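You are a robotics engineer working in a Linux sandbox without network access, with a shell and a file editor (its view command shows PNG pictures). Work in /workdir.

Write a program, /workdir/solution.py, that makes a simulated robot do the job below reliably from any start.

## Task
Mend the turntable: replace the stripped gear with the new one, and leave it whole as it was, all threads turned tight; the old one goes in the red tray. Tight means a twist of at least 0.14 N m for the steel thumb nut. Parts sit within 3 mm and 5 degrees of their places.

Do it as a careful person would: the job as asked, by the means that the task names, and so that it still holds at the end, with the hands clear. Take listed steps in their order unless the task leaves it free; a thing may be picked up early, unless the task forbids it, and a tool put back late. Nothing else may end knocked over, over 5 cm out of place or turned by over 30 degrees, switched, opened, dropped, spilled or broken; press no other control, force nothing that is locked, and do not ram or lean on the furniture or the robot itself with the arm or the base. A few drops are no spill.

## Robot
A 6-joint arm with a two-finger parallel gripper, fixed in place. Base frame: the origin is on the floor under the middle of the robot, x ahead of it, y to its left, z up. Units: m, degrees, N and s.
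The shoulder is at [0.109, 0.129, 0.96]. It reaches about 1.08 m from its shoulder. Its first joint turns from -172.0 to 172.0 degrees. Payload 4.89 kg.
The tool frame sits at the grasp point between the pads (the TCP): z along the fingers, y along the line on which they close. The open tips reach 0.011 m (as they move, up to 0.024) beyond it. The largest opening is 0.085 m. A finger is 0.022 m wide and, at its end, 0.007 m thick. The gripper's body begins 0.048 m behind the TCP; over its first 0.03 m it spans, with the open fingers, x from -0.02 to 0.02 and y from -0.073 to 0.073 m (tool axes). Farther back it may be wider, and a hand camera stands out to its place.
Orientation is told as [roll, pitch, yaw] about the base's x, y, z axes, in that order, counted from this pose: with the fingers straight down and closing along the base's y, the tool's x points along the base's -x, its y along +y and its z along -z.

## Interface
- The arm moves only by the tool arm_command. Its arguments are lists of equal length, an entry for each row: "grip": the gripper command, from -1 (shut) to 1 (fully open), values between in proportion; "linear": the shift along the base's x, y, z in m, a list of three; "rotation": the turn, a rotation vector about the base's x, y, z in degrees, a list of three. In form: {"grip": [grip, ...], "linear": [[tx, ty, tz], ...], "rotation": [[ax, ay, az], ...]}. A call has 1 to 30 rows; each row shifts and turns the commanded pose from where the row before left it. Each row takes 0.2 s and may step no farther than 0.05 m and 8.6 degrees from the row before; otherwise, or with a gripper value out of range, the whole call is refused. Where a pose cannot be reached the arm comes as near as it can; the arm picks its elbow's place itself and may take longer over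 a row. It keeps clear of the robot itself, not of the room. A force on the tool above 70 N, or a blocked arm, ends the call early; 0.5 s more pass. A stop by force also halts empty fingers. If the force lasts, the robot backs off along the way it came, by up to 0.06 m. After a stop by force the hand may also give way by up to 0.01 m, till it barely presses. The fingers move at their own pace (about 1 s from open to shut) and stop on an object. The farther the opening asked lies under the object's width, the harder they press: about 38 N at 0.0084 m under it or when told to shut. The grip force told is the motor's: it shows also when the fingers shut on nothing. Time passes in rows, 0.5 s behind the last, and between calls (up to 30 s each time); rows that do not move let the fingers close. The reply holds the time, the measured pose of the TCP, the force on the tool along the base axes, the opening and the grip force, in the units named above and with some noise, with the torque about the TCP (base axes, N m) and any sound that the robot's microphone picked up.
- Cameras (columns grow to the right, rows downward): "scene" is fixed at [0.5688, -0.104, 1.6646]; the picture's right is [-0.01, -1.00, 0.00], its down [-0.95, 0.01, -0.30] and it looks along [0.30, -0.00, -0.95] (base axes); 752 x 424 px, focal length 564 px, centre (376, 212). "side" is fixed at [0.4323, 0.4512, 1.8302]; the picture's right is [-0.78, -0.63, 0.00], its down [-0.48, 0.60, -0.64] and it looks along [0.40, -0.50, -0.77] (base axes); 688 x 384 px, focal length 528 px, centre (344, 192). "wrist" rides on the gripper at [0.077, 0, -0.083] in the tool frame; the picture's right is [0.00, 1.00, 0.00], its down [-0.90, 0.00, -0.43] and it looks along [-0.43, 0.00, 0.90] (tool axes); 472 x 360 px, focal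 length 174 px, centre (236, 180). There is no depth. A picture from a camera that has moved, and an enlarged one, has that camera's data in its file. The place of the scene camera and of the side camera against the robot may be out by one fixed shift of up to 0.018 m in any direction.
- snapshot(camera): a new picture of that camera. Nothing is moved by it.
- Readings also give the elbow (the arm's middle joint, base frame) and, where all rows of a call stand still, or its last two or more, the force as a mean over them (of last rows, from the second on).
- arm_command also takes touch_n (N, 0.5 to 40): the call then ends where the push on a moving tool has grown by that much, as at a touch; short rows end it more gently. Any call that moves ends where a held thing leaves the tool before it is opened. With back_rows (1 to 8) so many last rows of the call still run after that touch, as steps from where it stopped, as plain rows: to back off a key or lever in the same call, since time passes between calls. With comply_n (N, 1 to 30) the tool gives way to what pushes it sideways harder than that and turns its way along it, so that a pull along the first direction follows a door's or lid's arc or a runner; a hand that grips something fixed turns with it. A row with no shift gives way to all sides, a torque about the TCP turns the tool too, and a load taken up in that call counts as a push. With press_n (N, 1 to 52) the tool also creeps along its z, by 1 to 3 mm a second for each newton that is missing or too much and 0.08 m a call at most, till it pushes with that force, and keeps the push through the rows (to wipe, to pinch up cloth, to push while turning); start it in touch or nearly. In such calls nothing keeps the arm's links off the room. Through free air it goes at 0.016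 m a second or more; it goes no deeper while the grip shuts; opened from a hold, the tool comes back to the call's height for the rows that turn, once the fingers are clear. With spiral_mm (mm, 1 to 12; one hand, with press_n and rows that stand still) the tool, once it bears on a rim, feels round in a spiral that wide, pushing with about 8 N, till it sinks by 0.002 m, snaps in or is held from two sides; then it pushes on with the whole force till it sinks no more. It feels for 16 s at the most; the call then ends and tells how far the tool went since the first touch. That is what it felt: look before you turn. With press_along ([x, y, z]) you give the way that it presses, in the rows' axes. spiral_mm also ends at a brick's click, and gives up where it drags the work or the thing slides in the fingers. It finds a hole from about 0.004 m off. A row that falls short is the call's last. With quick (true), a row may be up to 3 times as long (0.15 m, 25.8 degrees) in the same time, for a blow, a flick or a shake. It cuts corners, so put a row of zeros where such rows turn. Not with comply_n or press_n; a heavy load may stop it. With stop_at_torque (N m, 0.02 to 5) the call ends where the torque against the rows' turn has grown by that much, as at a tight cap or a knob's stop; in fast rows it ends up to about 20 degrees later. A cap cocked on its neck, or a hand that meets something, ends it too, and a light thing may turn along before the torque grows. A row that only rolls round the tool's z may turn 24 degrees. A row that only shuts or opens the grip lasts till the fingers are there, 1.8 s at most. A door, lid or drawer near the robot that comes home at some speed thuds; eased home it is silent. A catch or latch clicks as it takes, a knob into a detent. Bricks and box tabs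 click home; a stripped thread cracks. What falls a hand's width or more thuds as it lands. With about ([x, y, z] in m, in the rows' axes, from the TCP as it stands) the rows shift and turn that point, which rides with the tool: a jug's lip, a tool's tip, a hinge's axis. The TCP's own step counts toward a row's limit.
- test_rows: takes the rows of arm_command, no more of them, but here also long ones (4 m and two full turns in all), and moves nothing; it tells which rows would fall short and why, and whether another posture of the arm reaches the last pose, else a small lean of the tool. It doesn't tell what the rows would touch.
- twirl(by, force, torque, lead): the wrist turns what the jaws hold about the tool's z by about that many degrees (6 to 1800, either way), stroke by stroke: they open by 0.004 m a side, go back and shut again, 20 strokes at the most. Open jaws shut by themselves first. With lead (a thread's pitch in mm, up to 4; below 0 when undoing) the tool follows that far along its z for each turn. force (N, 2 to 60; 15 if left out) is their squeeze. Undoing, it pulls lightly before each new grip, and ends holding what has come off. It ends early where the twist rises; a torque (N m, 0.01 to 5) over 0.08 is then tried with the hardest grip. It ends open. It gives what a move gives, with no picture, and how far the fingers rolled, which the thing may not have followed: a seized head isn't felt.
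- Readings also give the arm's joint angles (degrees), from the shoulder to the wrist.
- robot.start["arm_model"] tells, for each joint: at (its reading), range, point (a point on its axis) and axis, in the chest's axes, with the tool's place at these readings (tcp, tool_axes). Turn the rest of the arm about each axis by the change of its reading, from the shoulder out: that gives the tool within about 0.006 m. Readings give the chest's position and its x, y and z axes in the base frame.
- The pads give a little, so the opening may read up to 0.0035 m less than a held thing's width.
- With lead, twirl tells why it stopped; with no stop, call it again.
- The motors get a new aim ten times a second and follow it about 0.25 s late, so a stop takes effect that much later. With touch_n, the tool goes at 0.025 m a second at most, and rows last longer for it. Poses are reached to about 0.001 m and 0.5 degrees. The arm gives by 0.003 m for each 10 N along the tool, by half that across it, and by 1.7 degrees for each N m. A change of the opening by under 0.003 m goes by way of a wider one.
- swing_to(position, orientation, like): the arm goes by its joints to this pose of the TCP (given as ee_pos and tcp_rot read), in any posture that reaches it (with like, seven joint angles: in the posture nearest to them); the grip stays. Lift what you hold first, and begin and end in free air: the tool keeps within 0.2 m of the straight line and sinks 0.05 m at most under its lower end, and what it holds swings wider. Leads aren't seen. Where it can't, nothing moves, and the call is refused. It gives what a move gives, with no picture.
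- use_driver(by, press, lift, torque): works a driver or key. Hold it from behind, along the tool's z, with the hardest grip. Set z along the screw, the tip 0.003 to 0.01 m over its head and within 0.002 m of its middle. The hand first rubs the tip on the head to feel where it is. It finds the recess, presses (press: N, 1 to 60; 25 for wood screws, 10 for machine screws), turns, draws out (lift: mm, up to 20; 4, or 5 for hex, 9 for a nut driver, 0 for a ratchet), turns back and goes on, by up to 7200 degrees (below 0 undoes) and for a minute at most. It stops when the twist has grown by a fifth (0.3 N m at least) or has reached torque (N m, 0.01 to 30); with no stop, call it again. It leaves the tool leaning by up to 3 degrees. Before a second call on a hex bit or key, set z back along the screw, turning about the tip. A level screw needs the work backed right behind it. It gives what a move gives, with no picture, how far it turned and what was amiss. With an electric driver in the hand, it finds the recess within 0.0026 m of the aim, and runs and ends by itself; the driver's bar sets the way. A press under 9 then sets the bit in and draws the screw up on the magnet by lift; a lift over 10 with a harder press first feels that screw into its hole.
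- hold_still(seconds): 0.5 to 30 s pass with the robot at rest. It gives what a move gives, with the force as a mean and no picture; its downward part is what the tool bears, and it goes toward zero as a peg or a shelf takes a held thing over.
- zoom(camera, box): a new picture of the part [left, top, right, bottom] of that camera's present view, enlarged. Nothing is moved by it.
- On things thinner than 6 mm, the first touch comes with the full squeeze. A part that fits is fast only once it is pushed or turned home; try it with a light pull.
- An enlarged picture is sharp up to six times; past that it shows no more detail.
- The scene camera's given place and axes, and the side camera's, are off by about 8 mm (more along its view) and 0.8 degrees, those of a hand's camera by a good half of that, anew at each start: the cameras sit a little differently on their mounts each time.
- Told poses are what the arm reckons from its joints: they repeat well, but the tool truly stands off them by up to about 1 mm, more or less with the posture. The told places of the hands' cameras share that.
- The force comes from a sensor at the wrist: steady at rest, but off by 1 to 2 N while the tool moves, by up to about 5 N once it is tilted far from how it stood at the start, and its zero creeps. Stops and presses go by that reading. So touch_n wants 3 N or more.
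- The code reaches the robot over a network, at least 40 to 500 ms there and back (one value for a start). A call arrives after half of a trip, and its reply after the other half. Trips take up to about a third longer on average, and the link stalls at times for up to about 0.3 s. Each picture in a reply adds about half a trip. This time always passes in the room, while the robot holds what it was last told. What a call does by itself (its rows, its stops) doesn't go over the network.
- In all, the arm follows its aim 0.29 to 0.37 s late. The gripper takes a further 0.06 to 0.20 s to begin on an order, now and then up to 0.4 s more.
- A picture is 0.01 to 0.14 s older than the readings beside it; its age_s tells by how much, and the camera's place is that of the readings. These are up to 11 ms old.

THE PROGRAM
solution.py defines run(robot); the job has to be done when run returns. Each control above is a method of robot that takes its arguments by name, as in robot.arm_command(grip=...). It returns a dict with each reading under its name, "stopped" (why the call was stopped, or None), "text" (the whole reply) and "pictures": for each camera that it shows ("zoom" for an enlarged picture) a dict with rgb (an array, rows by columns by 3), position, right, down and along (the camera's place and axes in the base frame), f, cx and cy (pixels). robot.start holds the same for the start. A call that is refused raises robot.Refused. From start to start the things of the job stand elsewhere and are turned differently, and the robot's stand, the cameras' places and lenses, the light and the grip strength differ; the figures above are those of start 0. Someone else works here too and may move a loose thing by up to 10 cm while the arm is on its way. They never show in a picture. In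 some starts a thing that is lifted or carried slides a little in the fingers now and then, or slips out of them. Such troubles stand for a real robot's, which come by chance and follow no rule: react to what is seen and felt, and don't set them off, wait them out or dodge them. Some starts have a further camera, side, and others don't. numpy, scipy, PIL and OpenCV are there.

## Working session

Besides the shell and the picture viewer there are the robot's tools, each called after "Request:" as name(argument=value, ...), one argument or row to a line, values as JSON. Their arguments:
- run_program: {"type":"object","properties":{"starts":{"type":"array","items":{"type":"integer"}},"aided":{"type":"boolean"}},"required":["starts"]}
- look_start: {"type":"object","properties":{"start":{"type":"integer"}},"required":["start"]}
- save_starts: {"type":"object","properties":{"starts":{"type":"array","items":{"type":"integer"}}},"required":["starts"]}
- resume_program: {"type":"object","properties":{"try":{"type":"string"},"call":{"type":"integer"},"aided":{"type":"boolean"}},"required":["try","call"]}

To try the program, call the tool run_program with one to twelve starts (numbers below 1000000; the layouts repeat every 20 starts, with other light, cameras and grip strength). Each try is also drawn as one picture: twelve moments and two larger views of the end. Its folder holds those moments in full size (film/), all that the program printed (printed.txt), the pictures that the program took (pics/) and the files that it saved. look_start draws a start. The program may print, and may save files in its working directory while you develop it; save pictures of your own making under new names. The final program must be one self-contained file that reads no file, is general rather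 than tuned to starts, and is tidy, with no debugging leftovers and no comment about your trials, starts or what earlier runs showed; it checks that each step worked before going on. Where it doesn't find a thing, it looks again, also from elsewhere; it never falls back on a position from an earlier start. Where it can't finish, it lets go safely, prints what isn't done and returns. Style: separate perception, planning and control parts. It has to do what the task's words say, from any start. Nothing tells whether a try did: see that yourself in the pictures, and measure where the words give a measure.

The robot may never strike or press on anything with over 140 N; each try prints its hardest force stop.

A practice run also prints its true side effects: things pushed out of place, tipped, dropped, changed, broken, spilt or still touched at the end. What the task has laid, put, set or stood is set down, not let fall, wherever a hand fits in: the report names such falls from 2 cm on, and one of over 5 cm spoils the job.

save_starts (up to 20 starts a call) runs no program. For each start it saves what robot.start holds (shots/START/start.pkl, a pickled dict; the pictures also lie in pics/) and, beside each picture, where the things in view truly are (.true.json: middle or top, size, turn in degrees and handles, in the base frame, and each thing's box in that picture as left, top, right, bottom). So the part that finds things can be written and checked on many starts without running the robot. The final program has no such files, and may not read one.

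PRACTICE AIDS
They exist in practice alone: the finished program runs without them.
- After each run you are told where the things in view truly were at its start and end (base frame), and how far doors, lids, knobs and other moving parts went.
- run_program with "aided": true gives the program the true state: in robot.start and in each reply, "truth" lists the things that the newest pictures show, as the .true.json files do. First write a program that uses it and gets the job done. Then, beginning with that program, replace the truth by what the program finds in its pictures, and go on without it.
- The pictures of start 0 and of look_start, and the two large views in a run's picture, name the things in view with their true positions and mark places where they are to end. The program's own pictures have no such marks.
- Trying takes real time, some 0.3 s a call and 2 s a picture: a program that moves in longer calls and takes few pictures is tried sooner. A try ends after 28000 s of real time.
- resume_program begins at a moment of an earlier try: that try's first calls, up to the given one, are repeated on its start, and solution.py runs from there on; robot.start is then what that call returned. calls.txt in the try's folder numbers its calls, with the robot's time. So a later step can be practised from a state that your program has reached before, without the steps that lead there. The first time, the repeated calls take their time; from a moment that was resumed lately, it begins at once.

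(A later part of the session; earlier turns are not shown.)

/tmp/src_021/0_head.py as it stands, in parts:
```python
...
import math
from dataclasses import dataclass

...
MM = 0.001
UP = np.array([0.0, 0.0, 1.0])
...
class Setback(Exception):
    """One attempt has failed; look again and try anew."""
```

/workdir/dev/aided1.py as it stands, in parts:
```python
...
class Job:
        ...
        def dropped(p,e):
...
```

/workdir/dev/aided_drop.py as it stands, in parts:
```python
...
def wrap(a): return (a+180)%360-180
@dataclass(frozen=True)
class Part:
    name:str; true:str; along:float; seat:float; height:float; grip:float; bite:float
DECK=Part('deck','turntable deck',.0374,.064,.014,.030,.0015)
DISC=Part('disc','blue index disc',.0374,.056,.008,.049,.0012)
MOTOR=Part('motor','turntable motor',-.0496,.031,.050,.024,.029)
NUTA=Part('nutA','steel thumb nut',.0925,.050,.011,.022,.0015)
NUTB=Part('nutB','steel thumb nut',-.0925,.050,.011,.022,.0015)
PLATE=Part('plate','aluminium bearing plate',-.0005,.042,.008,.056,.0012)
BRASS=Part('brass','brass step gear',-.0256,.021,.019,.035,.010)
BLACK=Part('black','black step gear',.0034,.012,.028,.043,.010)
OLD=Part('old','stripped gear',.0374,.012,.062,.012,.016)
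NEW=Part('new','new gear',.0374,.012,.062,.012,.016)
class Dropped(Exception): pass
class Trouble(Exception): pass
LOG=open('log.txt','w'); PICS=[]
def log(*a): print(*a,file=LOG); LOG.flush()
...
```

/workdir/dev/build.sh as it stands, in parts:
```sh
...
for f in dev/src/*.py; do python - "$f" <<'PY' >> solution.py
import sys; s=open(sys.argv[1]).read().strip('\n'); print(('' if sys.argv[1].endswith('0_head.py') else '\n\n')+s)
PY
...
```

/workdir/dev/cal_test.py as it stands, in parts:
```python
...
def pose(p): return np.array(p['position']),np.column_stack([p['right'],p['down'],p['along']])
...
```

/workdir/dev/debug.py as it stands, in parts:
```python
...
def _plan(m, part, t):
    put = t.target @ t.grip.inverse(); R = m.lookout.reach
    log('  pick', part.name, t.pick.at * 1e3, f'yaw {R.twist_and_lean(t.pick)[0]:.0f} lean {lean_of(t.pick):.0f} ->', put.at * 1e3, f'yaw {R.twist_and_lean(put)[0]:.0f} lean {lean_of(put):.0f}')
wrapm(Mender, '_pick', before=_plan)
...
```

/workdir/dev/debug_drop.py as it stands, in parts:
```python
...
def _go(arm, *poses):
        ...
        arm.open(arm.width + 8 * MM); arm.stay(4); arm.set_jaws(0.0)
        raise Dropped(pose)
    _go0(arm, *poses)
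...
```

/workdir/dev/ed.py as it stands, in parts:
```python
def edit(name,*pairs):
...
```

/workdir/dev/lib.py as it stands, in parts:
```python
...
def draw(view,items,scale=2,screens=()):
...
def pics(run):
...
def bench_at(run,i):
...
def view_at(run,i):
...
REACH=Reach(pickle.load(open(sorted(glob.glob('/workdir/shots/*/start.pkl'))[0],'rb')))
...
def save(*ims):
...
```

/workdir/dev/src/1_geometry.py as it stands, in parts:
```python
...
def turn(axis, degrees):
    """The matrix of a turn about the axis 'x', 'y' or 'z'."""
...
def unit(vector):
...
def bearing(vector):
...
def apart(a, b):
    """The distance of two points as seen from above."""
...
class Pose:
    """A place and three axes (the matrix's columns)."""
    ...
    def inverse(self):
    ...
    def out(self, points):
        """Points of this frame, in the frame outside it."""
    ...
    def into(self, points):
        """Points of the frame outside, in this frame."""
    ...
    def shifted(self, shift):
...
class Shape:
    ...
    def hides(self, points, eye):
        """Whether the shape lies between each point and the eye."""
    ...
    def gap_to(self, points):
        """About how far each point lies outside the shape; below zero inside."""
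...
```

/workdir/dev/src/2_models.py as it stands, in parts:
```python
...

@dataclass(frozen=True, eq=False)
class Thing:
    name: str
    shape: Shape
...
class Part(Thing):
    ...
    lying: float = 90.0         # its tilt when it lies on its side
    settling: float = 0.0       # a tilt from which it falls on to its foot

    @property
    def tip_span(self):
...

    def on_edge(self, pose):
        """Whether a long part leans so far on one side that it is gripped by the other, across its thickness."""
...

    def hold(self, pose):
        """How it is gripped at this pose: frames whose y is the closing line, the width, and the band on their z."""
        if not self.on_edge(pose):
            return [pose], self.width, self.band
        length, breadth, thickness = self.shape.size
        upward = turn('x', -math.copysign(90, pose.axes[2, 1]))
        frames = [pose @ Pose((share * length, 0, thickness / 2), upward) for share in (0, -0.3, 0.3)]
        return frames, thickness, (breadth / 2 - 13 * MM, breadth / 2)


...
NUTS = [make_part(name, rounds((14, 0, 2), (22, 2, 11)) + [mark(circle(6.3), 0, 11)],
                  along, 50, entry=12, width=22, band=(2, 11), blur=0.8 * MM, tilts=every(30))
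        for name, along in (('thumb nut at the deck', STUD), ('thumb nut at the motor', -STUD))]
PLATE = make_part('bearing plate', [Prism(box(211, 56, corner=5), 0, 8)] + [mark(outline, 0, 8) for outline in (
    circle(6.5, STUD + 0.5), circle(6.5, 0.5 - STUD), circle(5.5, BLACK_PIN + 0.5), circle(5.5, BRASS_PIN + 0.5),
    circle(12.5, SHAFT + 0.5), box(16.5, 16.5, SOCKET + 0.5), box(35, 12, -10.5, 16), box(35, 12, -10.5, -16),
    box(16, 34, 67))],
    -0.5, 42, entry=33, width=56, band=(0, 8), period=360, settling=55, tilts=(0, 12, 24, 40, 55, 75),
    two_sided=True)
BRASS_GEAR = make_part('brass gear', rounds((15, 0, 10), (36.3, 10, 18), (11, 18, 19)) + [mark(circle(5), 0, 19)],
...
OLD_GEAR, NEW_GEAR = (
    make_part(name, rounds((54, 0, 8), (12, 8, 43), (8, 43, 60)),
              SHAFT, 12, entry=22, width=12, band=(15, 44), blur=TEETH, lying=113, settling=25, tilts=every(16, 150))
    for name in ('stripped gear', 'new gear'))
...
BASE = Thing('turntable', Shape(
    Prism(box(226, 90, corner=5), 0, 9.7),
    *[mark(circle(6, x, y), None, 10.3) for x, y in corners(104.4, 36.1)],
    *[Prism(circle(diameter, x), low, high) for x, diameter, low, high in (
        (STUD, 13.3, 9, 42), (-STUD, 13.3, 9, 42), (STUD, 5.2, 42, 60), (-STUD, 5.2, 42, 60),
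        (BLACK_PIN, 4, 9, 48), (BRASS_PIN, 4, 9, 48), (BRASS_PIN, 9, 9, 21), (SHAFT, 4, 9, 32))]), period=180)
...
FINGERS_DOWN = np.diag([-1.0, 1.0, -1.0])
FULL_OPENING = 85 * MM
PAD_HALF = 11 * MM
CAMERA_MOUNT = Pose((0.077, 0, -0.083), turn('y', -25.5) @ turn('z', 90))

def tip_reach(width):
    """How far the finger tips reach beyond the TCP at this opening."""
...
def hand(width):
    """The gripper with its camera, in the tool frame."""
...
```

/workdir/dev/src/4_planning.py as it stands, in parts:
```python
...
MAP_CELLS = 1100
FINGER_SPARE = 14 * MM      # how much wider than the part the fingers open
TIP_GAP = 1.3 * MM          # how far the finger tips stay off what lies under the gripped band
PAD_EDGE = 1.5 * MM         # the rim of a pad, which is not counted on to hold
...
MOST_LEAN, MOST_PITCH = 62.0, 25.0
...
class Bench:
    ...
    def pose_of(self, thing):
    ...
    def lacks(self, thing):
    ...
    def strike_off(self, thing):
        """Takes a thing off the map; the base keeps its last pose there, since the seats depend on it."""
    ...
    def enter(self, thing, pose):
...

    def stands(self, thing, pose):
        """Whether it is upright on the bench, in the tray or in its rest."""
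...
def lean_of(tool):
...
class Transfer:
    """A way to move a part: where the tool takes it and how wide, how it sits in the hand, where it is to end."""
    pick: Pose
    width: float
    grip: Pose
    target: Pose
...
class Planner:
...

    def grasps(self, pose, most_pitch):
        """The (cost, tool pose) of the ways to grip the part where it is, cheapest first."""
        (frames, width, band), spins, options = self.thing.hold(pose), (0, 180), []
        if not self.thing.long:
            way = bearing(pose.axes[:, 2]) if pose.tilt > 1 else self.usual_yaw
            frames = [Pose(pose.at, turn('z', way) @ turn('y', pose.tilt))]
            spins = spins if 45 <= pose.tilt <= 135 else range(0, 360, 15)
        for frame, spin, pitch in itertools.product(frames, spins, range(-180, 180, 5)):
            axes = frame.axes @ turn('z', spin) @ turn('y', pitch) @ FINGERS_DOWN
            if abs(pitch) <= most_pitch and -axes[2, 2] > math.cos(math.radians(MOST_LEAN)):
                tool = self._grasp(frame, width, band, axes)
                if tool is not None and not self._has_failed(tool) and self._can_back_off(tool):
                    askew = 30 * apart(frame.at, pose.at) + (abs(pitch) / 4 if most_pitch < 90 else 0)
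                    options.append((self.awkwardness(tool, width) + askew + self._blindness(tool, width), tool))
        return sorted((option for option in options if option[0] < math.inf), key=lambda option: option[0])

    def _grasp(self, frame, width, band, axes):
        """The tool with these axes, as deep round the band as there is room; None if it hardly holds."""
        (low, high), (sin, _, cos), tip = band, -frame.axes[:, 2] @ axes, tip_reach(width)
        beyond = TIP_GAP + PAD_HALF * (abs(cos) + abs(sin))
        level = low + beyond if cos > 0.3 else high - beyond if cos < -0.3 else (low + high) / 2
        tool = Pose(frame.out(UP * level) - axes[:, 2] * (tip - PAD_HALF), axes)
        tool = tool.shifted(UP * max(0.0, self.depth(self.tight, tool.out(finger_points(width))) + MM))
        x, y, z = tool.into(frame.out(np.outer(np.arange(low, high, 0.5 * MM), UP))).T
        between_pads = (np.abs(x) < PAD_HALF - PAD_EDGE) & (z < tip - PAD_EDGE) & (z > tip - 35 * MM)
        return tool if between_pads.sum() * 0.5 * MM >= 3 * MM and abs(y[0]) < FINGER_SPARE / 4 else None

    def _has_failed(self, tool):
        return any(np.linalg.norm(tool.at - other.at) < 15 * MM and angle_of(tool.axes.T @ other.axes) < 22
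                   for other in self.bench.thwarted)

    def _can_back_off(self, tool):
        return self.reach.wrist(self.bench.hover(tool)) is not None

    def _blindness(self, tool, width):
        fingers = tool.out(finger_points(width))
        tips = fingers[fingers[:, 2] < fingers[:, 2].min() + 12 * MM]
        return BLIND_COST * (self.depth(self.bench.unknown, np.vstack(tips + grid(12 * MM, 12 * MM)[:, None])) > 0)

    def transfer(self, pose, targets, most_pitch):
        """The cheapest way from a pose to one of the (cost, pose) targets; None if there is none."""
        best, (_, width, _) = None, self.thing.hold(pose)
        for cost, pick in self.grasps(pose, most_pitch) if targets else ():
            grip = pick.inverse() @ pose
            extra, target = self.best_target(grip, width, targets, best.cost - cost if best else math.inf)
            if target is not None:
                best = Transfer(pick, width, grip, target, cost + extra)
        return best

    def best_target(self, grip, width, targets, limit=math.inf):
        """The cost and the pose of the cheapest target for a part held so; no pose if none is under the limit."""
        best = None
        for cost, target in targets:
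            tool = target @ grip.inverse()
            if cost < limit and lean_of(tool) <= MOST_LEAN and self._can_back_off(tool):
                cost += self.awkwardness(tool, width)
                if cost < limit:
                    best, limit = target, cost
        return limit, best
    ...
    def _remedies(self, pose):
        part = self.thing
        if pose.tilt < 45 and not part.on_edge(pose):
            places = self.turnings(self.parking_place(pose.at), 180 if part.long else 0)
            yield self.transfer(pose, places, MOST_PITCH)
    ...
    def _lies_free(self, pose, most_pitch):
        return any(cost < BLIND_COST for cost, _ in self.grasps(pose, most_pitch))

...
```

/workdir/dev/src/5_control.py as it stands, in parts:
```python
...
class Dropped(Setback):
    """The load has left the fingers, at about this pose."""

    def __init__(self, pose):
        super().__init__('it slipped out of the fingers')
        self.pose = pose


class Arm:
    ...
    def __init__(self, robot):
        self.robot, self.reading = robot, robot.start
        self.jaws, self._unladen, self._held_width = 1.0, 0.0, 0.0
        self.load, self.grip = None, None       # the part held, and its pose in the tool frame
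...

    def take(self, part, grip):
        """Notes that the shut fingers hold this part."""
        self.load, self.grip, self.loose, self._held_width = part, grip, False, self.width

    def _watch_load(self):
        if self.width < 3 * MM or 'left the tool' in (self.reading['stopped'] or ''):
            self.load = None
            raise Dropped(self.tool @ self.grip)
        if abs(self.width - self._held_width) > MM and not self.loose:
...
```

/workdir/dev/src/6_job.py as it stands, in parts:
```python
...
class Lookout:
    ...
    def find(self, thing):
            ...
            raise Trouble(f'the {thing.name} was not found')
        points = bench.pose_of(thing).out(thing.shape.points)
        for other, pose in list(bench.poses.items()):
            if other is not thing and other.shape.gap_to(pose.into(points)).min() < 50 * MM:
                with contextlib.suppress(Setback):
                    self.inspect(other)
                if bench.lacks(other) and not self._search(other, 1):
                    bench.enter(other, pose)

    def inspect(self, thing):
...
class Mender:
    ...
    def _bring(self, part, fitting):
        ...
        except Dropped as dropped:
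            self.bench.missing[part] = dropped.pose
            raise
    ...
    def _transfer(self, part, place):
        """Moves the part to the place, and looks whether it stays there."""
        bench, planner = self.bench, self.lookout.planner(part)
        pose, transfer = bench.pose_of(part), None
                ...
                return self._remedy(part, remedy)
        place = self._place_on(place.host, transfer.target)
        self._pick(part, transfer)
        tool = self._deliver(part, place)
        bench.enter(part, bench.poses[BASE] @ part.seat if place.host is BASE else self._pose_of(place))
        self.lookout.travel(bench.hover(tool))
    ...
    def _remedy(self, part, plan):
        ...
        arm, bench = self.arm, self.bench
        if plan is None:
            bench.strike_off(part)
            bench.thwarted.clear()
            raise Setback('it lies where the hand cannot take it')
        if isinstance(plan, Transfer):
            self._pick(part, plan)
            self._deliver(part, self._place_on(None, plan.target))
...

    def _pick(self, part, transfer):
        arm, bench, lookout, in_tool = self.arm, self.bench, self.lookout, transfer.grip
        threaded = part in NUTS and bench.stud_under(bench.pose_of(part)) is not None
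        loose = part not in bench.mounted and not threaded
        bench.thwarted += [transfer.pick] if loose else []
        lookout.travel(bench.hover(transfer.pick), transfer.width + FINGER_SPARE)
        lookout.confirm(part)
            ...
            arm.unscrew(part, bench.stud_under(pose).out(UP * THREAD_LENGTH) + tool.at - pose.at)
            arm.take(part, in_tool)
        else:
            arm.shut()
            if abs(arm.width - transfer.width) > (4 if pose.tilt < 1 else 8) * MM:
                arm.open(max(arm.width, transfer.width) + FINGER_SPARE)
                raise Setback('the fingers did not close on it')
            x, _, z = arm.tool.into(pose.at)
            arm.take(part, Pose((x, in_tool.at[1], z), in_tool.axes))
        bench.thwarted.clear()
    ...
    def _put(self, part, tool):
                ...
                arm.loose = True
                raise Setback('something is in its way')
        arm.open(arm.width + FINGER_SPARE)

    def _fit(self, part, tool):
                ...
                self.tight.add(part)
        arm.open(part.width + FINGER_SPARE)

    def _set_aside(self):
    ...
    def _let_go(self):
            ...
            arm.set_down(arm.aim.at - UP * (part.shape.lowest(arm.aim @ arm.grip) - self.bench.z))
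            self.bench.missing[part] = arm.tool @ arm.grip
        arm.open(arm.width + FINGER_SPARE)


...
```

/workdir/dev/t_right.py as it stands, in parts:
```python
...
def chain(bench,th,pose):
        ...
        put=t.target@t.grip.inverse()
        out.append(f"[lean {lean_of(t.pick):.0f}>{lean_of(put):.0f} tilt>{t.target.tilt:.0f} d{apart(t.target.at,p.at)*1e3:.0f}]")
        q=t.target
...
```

```bash
cd /workdir; cat > /tmp/e.py <<'E'
exec(open('/workdir/dev/t_right.py').read().split("if __name__")[0])
def last(run,th,k=-1):
    PP=pics(run); i=[j for j,l in enumerate(PP) if th.name in l['poses'] and Pose(*l['poses'][th.name]).tilt>4][k]; return i
CASES=(('023_start113',NUTS[0],-1),('023_start115',PLATE,-1),('023_start120',PLATE,-1),('023_start122',OLD_GEAR,-1))
if __name__=='__main__':
  ims=[]
  for run,th,k in CASES:
    i=last(run,th,k); b=bench_at(run,i); pose=b.poses[th]; t0=time.time(); j=[j for j in range(i+1) if '_study' in pics(run)[j]['by']][-1]
    ims.append(np.vstack([cv2.resize(draw(view_at(run,q),[(th.shape,pose,(0,255,0))],1),(470,350)) for q in (j,j-1)]))
    print(run,i,th.name,pose.at*1e3,f'tilt {pose.tilt:.0f}',pose.axes[2],flush=True)
  save(*ims)
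E
python /tmp/e.py; lastdrop(){ grep -v '^      #' runs/$1/log.txt | awk -v N=$2 '/DROP/{buf=""; n=0} {if(n<N){buf=buf "\n" $0}; n++} END{print buf}' | sed -e 's/  */ /g'| cut -c1-150; }; lastdrop 023_start122 200 | grep -E "DROP|SETBACK|enter|pick|drag|set_down" | head -20; grep -B2 "fingers met" runs/023_start122/log.txt | grep '#.*touch_n' | sed -e 's/  */ /g'| cut -c1-150 | head -4; lastdrop 023_start115 200 | grep -E "DROP|SETBACK|enter|pick|drag|set_down" | head -8
```

```text
023_start113 157 thumb nut at the deck [739.14 132.72 751.76] tilt 92 [-0.96  0.28 -0.03]
023_start115 188 bearing plate [661.8  -75.85 745.3 ] tilt 7 [0.03 0.13 0.99]
023_start120 138 bearing plate [816.33  -1.23 769.4 ] tilt 43 [ 0.   -0.69  0.73]
023_start122 197 stripped gear [813.66 -73.79 777.14] tilt 123 [ 0.64 -0.54 -0.54]
 DROP brass gear [-96.2 -39.4 63.5] # 388
 SETBACK it slipped out of the fingers 950.7 # 390
 enter brass gear [ 876.9 -126.9 755.4] tilt 43 yaw -270 
 pick brass gear [ 853.1 -126.7 782.9] yaw -30 lean 43 -> [ 911.6 -180.7 776.5] yaw -30 lean 0
 set_down 1.7
 enter brass gear [ 910.5 -181. 740.8] tilt 1 yaw 90 
 pick black gear [840.6 -27.2 785.1] yaw -90 lean 0 -> [ 730.6 -110.6 773.1] yaw -90 lean 0
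 set_down -0.4
 enter black gear [ 730.6 -110.6 740.2] tilt 0 yaw 90 
 pick stripped gear [840.6 6.8 793.4] yaw -75 lean 0 -> [ 795.5 -254.7 785.4] yaw -165 lean 0
 SETBACK it slipped out of the fingers 1074.8 # 450
 enter stripped gear [796.6 -52.7 777.7] tilt 112 yaw -20 
 pick stripped gear [763. -52.1 779.3] yaw -1 lean 27 -> [730.6 127.3 785.3] yaw -90 lean 60
 SETBACK the fingers met something on the way to it 1180.9 # 482
 enter stripped gear [797. -52.8 778. ] tilt 112 yaw -20 
 pick stripped gear [762.3 -52.1 778.9] yaw -181 lean 32 -> [730.6 151. 786.4] yaw -90 lean 55
 SETBACK the fingers met something on the way to it 1220.9 # 499
 enter stripped gear [797.7 -53. 778. ] tilt 112 yaw -20 
 pick stripped gear [770.7 -52.6 781.2] yaw -181 lean 2 -> [910.4 150.1 771. ] yaw -90 lean 3
 SETBACK the fingers met something on the way to it 1262.4 # 516
 # 482 1180.9 18 d[ 0. 0. -85.9] r[0. 0. 0.] [0.7635, -0.0519, 0.812] [0.1, -26.9, -1.3] F [-0.9, -1.1, 2.1] w 0.026 {'touch_n': 6} ["stopped in row 1
 # 499 1220.9 18 d[ 0. 0. -86.3] r[0. 0. 0.] [0.7625, -0.0519, 0.8105] [0.1, 31.6, 179.0] F [-1.4, -0.2, 1.3] w 0.026 {'touch_n': 6} ["stopped in row 
 # 516 1262.4 17 d[ 0. 0. -84.] r[0. 0. 0.] [0.7711, -0.0526, 0.8183] [0.1, 2.1, 179.3] F [-0.2, 0.2, 2.1] w 0.0263 {'touch_n': 6} ["stopped in row 12
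 # 551 1346.1 19 d[ 0. 0. -90.8] r[0. 0. 0.] [0.7865, -0.0547, 0.8176] [0.1, 27.3, -1.2] F [0.2, 1.6, 1.6] w 0.0263 {'touch_n': 6} ["stopped in row 12
 DROP bearing plate [ 2. 74.9 47. ] # 557
 SETBACK it slipped out of the fingers 1256.6 # 559
 enter bearing plate [661.6 -75.9 745.3] tilt 8 yaw 88 
 SETBACK it lies where the hand cannot take it 1289.9 # 570
 enter bearing plate [661.9 -76.1 745.4] tilt 7 yaw 88 
 SETBACK it lies where the hand cannot take it 1329.7 # 581
 enter bearing plate [661.7 -76. 745.3] tilt 7 yaw 88 
 SETBACK it lies where the hand cannot take it 1368.2 # 592
```

View /tmp/m.png

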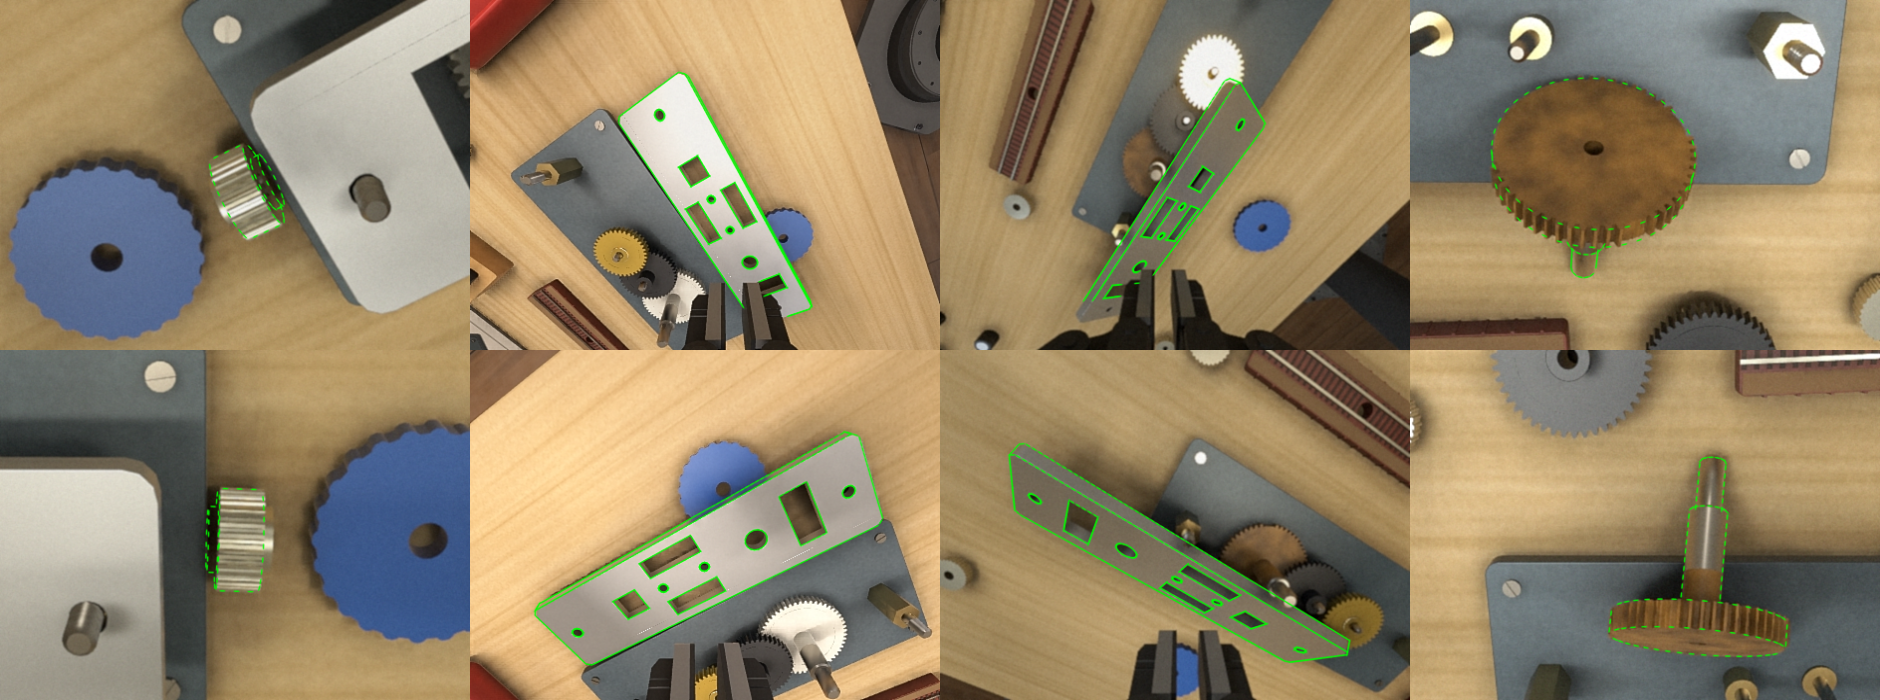

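```bash
cd /workdir; rm -rf /tmp/src_023; cp -r dev/src /tmp/src_023; cat > /tmp/ed1.py <<'E'
import sys; sys.path.insert(0,'/workdir/dev'); from ed import edit
edit('2_models.py',
("""@dataclass(frozen=True, eq=False)
class Part(Thing):
""","""@dataclass(frozen=True)
class Hold:
    \"\"\"A place to grip a part: the fingers close along the frame's y, round a band on its z.\"\"\"
    frame: Pose
    width: float
    band: tuple
    in_windows: bool = False    # the finger tips go through the part, with little room to open

    @property
    def opening(self):
        return self.width + (4 * MM if self.in_windows else FINGER_SPARE)


@dataclass(frozen=True, eq=False)
class Part(Thing):
"""),
("""    settling: float = 0.0       # a tilt from which it falls on to its foot
""","""    settling: float = 0.0       # a tilt from which it falls on to its foot
    bar: tuple = None           # the place along it and the width of a bar between two windows
"""),
("""    def hold(self, pose):
        \"\"\"How it is gripped at this pose: frames whose y is the closing line, the width, and the band on their z.\"\"\"
        if not self.on_edge(pose):
            return [pose], self.width, self.band
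        length, breadth, thickness = self.shape.size
        upward = turn('x', -math.copysign(90, pose.axes[2, 1]))
        frames = [pose @ Pose((share * length, 0, thickness / 2), upward) for share in (0, -0.3, 0.3)]
        return frames, thickness, (breadth / 2 - 13 * MM, breadth / 2)
""","""    def holds(self, pose):
        \"\"\"The places where it can be gripped at this pose.\"\"\"
        holds = [Hold(pose, self.width, self.band)]
        if self.on_edge(pose):
            length, breadth, thickness = self.shape.size
            upward, band = turn('x', -math.copysign(90, pose.axes[2, 1])), (breadth / 2 - 13 * MM, breadth / 2)
            holds = [Hold(pose @ Pose((share * length, 0, thickness / 2), upward), thickness, band)
                     for share in (0, -0.3, 0.3)]
        if self.bar:
            holds.append(Hold(pose @ Pose((self.bar[0], 0, 0)), self.bar[1], self.band, in_windows=True))
        return holds
"""),
("""tilts=(0, 12, 24, 40, 55, 75),
    two_sided=True)""","""tilts=(0, 12, 24, 40, 55, 75),
    two_sided=True, bar=(-10.5 * MM, 20 * MM))"""),
("""PAD_HALF = 11 * MM
""","""FINGER_SPARE = 14 * MM      # how much wider than a part the fingers open
PAD_HALF = 11 * MM
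"""))
edit('4_planning.py',
("""FINGER_SPARE = 14 * MM      # how much wider than the part the fingers open
""",""),
("""    \"\"\"A way to move a part: where the tool takes it and how wide, how it sits in the hand, where it is to end.\"\"\"
    pick: Pose
    width: float
""","""    \"\"\"A way to move a part: where the tool takes it and by what, how it sits in the hand, where it is to end.\"\"\"
    pick: Pose
    hold: Hold
"""),
("""    def stands(self, thing, pose):""","""    def neighbours(self, thing, distance):
        \"\"\"The other things that stand by themselves within this distance of one, nearest first.\"\"\"
        points = self.pose_of(thing).out(thing.shape.points)
        gaps = {other: other.shape.gap_to(pose.into(points)).min()
                for other, pose in self.poses.items() if other is not thing}
        return sorted((other for other in gaps if gaps[other] < distance), key=gaps.get)

    def stands(self, thing, pose):"""))
s=open('/workdir/dev/src/4_planning.py').read()
a=s.index("    def grasps(self, pose, most_pitch):"); b=s.index("    def _has_failed(self, tool):")
s=s[:a]+'''    def grasps(self, pose, most_pitch):
        """The (cost, tool pose, hold) of the ways to grip the part where it is, cheapest first."""
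        holds, spins, options = self.thing.holds(pose), (0, 180), []
        if not self.thing.long:
            way = bearing(pose.axes[:, 2]) if pose.tilt > 1 else self.usual_yaw
            holds = [replace(holds[0], frame=Pose(pose.at, turn('z', way) @ turn('y', pose.tilt)))]
            spins = spins if 45 <= pose.tilt <= 135 else range(0, 360, 15)
        for hold, spin, pitch in itertools.product(holds, spins, range(-180, 180, 5)):
            axes = hold.frame.axes @ turn('z', spin) @ turn('y', pitch) @ FINGERS_DOWN
            if abs(pitch) > min(most_pitch, 15 if hold.in_windows else 180) or lean_of(Pose(pose.at, axes)) > MOST_LEAN:
                continue
            tools = (self._grasp(hold, axes, back) for back in (0, 6 * MM, 12 * MM))
            tool = next((tool for tool in tools if tool is None or not self._fouls(tool, hold, pose)), None)
            if tool is not None and not self._has_failed(tool) and self._can_back_off(tool):
                cost = self.awkwardness(tool, hold.width) + self._blindness(tool, hold.width) + 25 * hold.in_windows
                askew = 30 * apart(hold.frame.at, pose.at) + (abs(pitch) / 4 if most_pitch < 90 else 0)
                options.append((cost + askew, tool, hold))
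        return sorted((option for option in options if option[0] < math.inf), key=lambda option: option[0])

    def _grasp(self, hold, axes, back):
        """The tool with these axes, as deep round the band as there is room, less 'back'; None if it hardly holds."""
        (low, high), (sin, _, cos), tip = hold.band, -hold.frame.axes[:, 2] @ axes, tip_reach(hold.width)
        beyond = TIP_GAP + PAD_HALF * (abs(cos) + abs(sin))
        level = low + beyond if cos > 0.3 else high - beyond if cos < -0.3 else (low + high) / 2
        tool = Pose(hold.frame.out(UP * (level + back)) - axes[:, 2] * (tip - PAD_HALF), axes)
        tool = tool.shifted(UP * max(0.0, self.depth(self.tight, tool.out(finger_points(hold.width))) + MM))
        x, y, z = tool.into(hold.frame.out(np.outer(np.arange(low, high, 0.5 * MM), UP))).T
        between_pads = (np.abs(x) < PAD_HALF - PAD_EDGE) & (z < tip - PAD_EDGE) & (z > tip - 35 * MM)
        centred = abs(y[0]) < (hold.opening - hold.width) / 4
        return tool if between_pads.sum() * 0.5 * MM >= 3 * MM and centred else None

    def _fouls(self, tool, hold, pose):
        """Whether the open fingers would meet the part itself on their way down to it."""
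        if pose.tilt < 10 or hold.in_windows:
            return False
        far_below = tool.into(tool.at - 10 * unit(self.bench.hover(tool).at - tool.at))
        return hand(hold.opening).hides(tool.into(pose.out(self.thing.shape.points)), far_below).any()

'''+s[b:]
open('/workdir/dev/src/4_planning.py','w').write(s)
edit('4_planning.py',
("""        best, (_, width, _) = None, self.thing.hold(pose)
        for cost, pick in self.grasps(pose, most_pitch) if targets else ():
            grip = pick.inverse() @ pose
            extra, target = self.best_target(grip, width, targets, best.cost - cost if best else math.inf)
            if target is not None:
                best = Transfer(pick, width, grip, target, cost + extra)
""","""        best = None
        for cost, pick, hold in self.grasps(pose, most_pitch) if targets else ():
            grip = pick.inverse() @ pose
            extra, target = self.best_target(grip, hold.width, targets, best.cost - cost if best else math.inf)
            if target is not None:
                best = Transfer(pick, hold, grip, target, cost + extra)
"""),
("for cost, _ in self.grasps(pose, most_pitch))","for cost, *_ in self.grasps(pose, most_pitch))"),
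("""        part = self.thing
        if pose.tilt < 45 and not part.on_edge(pose):
            places""","""        part = self.thing
        if pose.tilt < 45 and not part.on_edge(pose):
            places"""))
edit('0_head.py',("from dataclasses import dataclass","from dataclasses import dataclass, replace"))
edit('5_control.py',
("""    \"\"\"The load has left the fingers, at about this pose.\"\"\"

    def __init__(self, pose):
        super().__init__('it slipped out of the fingers')
        self.pose = pose
""","""    \"\"\"A part has left the fingers, at about this pose.\"\"\"

    def __init__(self, part, pose):
        super().__init__(f'the {part.name} slipped out of the fingers')
        self.part, self.pose = part, pose
"""),
("self.jaws, self._unladen, self._held_width = 1.0, 0.0, 0.0","self.jaws, self._unladen, self._held_width, self._opening = 1.0, 0.0, 0.0, 0.0"),
("""    def take(self, part, grip):
        \"\"\"Notes that the shut fingers hold this part.\"\"\"
        self.load, self.grip, self.loose, self._held_width = part, grip, False, self.width
""","""    def take(self, part, grip, opening):
        \"\"\"Notes that the shut fingers hold this part, and how wide they are to open from it.\"\"\"
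        self.load, self.grip, self.loose = part, grip, False
        self._held_width, self._opening = self.width, opening

    def release(self):
        self.open(max(self._opening, self.width + 4 * MM))
"""),
("""            self.load = None
            raise Dropped(self.tool @ self.grip)""","""            part, self.load = self.load, None
            raise Dropped(part, self.tool @ self.grip)"""))
edit('6_job.py',
("""        points = bench.pose_of(thing).out(thing.shape.points)
        for other, pose in list(bench.poses.items()):
            if other is not thing and other.shape.gap_to(pose.into(points)).min() < 50 * MM:
                with contextlib.suppress(Setback):
                    self.inspect(other)
                if bench.lacks(other) and not self._search(other, 1):
                    bench.enter(other, pose)
""","""        for other in bench.neighbours(thing, 50 * MM):
            pose = bench.poses[other]
            with contextlib.suppress(Setback):
                self.inspect(other)
            if bench.lacks(other) and not self._search(other, 1):
                bench.enter(other, pose)
"""),
("self.bench.missing[part] = dropped.pose","self.bench.missing[dropped.part] = dropped.pose"),
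("""        place = self._place_on(place.host, transfer.target)
        self._pick(part, transfer)
""","""        return self._move(part, transfer, place.host)

    def _move(self, part, transfer, host):
        bench, place = self.bench, self._place_on(host, transfer.target)
        self._pick(part, transfer)
"""),
("bench.enter(part, bench.poses[BASE] @ part.seat if place.host is BASE else self._pose_of(place))","bench.enter(part, bench.poses[BASE] @ part.seat if host is BASE else self._pose_of(place))"),
("""        \"\"\"Moves the part to the place, and looks whether it stays there.\"\"\"
""","""        \"\"\"Moves the part to the place, or else a step nearer to standing free.\"\"\"
"""),
("""    def _move(self, part, transfer, host):
""","""    def _move(self, part, transfer, host):
        \"\"\"Carries out a transfer, and looks whether the part stays where it is put.\"\"\"
"""),
("""        if plan is None:
            bench.strike_off(part)
            bench.thwarted.clear()
            raise Setback('it lies where the hand cannot take it')
""","""        if plan is None:
            self._make_room(part)
            bench.strike_off(part)
            bench.thwarted.clear()
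            raise Setback('it lies where the hand cannot take it')
"""),
("""    def _pick(self, part, transfer):
        arm, bench, lookout, in_tool = self.arm, self.bench, self.lookout, transfer.grip
""","""    def _make_room(self, part):
        \"\"\"Takes the nearest parked part that is in the way to a place farther off.\"\"\"
        bench = self.bench
        for other in bench.neighbours(part, 60 * MM):
            pose, planner = bench.poses[other], self.lookout.planner(other)
            if other in bench.reserved and bench.stands(other, pose) and not bench.covers(part, other):
                place = self._parking_place(other, pose.at + 0.25 * unit(pose.at - bench.pose_of(part).at))
                transfer = planner.transfer(pose, planner.turnings(place.pose, place.period), 0)
                if transfer is not None and not transfer.blind:
                    return self._move(other, transfer, None)

    def _pick(self, part, transfer):
        arm, bench, lookout, in_tool, hold = self.arm, self.bench, self.lookout, transfer.grip, transfer.hold
"""),
("lookout.travel(bench.hover(transfer.pick), transfer.width + FINGER_SPARE)","lookout.travel(bench.hover(transfer.pick), hold.opening)"),
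("""            arm.take(part, in_tool)
""","""            arm.take(part, in_tool, hold.opening)
"""),
("""            if abs(arm.width - transfer.width) > (4 if pose.tilt < 1 else 8) * MM:
                arm.open(max(arm.width, transfer.width) + FINGER_SPARE)
""","""            if abs(arm.width - hold.width) > (4 if pose.tilt < 1 else 8) * MM:
                arm.open(hold.opening + max(arm.width - hold.width, 0.0))
"""),
("arm.take(part, Pose((x, in_tool.at[1], z), in_tool.axes))","arm.take(part, Pose((x, in_tool.at[1], z), in_tool.axes), hold.opening)"),
("""                raise Setback('something is in its way')
        arm.open(arm.width + FINGER_SPARE)
""","""                raise Setback('something is in its way')
        arm.release()
"""),
("        arm.open(part.width + FINGER_SPARE)\n","        arm.release()\n"),
("""            self.bench.missing[part] = arm.tool @ arm.grip
        arm.open(arm.width + FINGER_SPARE)
""","""            self.bench.missing[part] = arm.tool @ arm.grip
        arm.release()
"""))
edit('4_planning.py',("""    def stands(self, thing, pose):""","""    def covers(self, thing, other):
        \"\"\"Whether a thing lies partly over another.\"\"\"
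        relief = self.relief([(thing.shape, self.pose_of(thing))], 0.0)
        points = self.pose_of(other).out(other.shape.points)
        return np.mean(self.height(relief, points) > points[:, 2] + MM) > 0.03

    def stands(self, thing, pose):"""))
s=open('/workdir/dev/debug_drop.py').read().replace("Dropped(pose)","Dropped(part, pose)"); open('/workdir/dev/debug_drop.py','w').write(s)
s=open('/workdir/dev/debug.py').read().replace("lean {lean_of(put):.0f}')","lean {lean_of(put):.0f}', 'WINDOWS' if t.hold.in_windows else '')"); open('/workdir/dev/debug.py','w').write(s)
s=open('/workdir/dev/t_right.py').read().replace("d{apart(t.target.at,p.at)*1e3:.0f}]","d{apart(t.target.at,p.at)*1e3:.0f}{' WIN' if t.hold.in_windows else ''}]"); open('/workdir/dev/t_right.py','w').write(s)
E
python /tmp/ed1.py; cat > /tmp/f.py <<'E'
exec(open('/tmp/e.py').read().rsplit("if __name__",1)[0])
for run,th,k in (*CASES[:3],('023_start122',OLD_GEAR,0),('021_start106',PLATE,-1),('022_start113',OLD_GEAR,-1),('022_start115',NEW_GEAR,0)):
    i=last(run,th,k); b=bench_at(run,i); pose=b.poses[th]; t0=time.time(); n=len(Planner(b,REACH,th).grasps(pose,180))
    b.strike_off(th); print(run,i,th.name,pose.at*1e3,f'tilt {pose.tilt:.0f} grasps {n}',*chain(b,th,pose),f'{time.time()-t0:.0f}s',flush=True)
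E
OMP_NUM_THREADS=1 python /tmp/f.py
```

```text
023_start113 157 thumb nut at the deck [739.14 132.72 751.76] tilt 92 grasps 0 STUCK 13s
023_start115 188 bearing plate [661.8  -75.85 745.3 ] tilt 7 grasps 14 [lean 7>0 tilt>0 d230 WIN] stands 1s
023_start120 138 bearing plate [816.33  -1.23 769.4 ] tilt 43 grasps 14 [lean 43>55 tilt>55 d98 WIN] stands 1s
023_start122 130 stripped gear [796.62 -52.73 777.7 ] tilt 112 grasps 20 [lean 27>60 tilt>25 d191] stands 1s
021_start106 65 bearing plate [765.21 -80.1  769.45] tilt 46 grasps 12 [lean 46>55 tilt>55 d152 WIN] stands 1s
022_start113 100 stripped gear [699.4  -18.49 777.59] tilt 115 grasps 23 [lean 30>60 tilt>25 d229] stands 1s
022_start115 92 new gear [804.39 -28.31 766.76] tilt 102 grasps 24 [lean 37>40 tilt>25 d123] stands 1s
```

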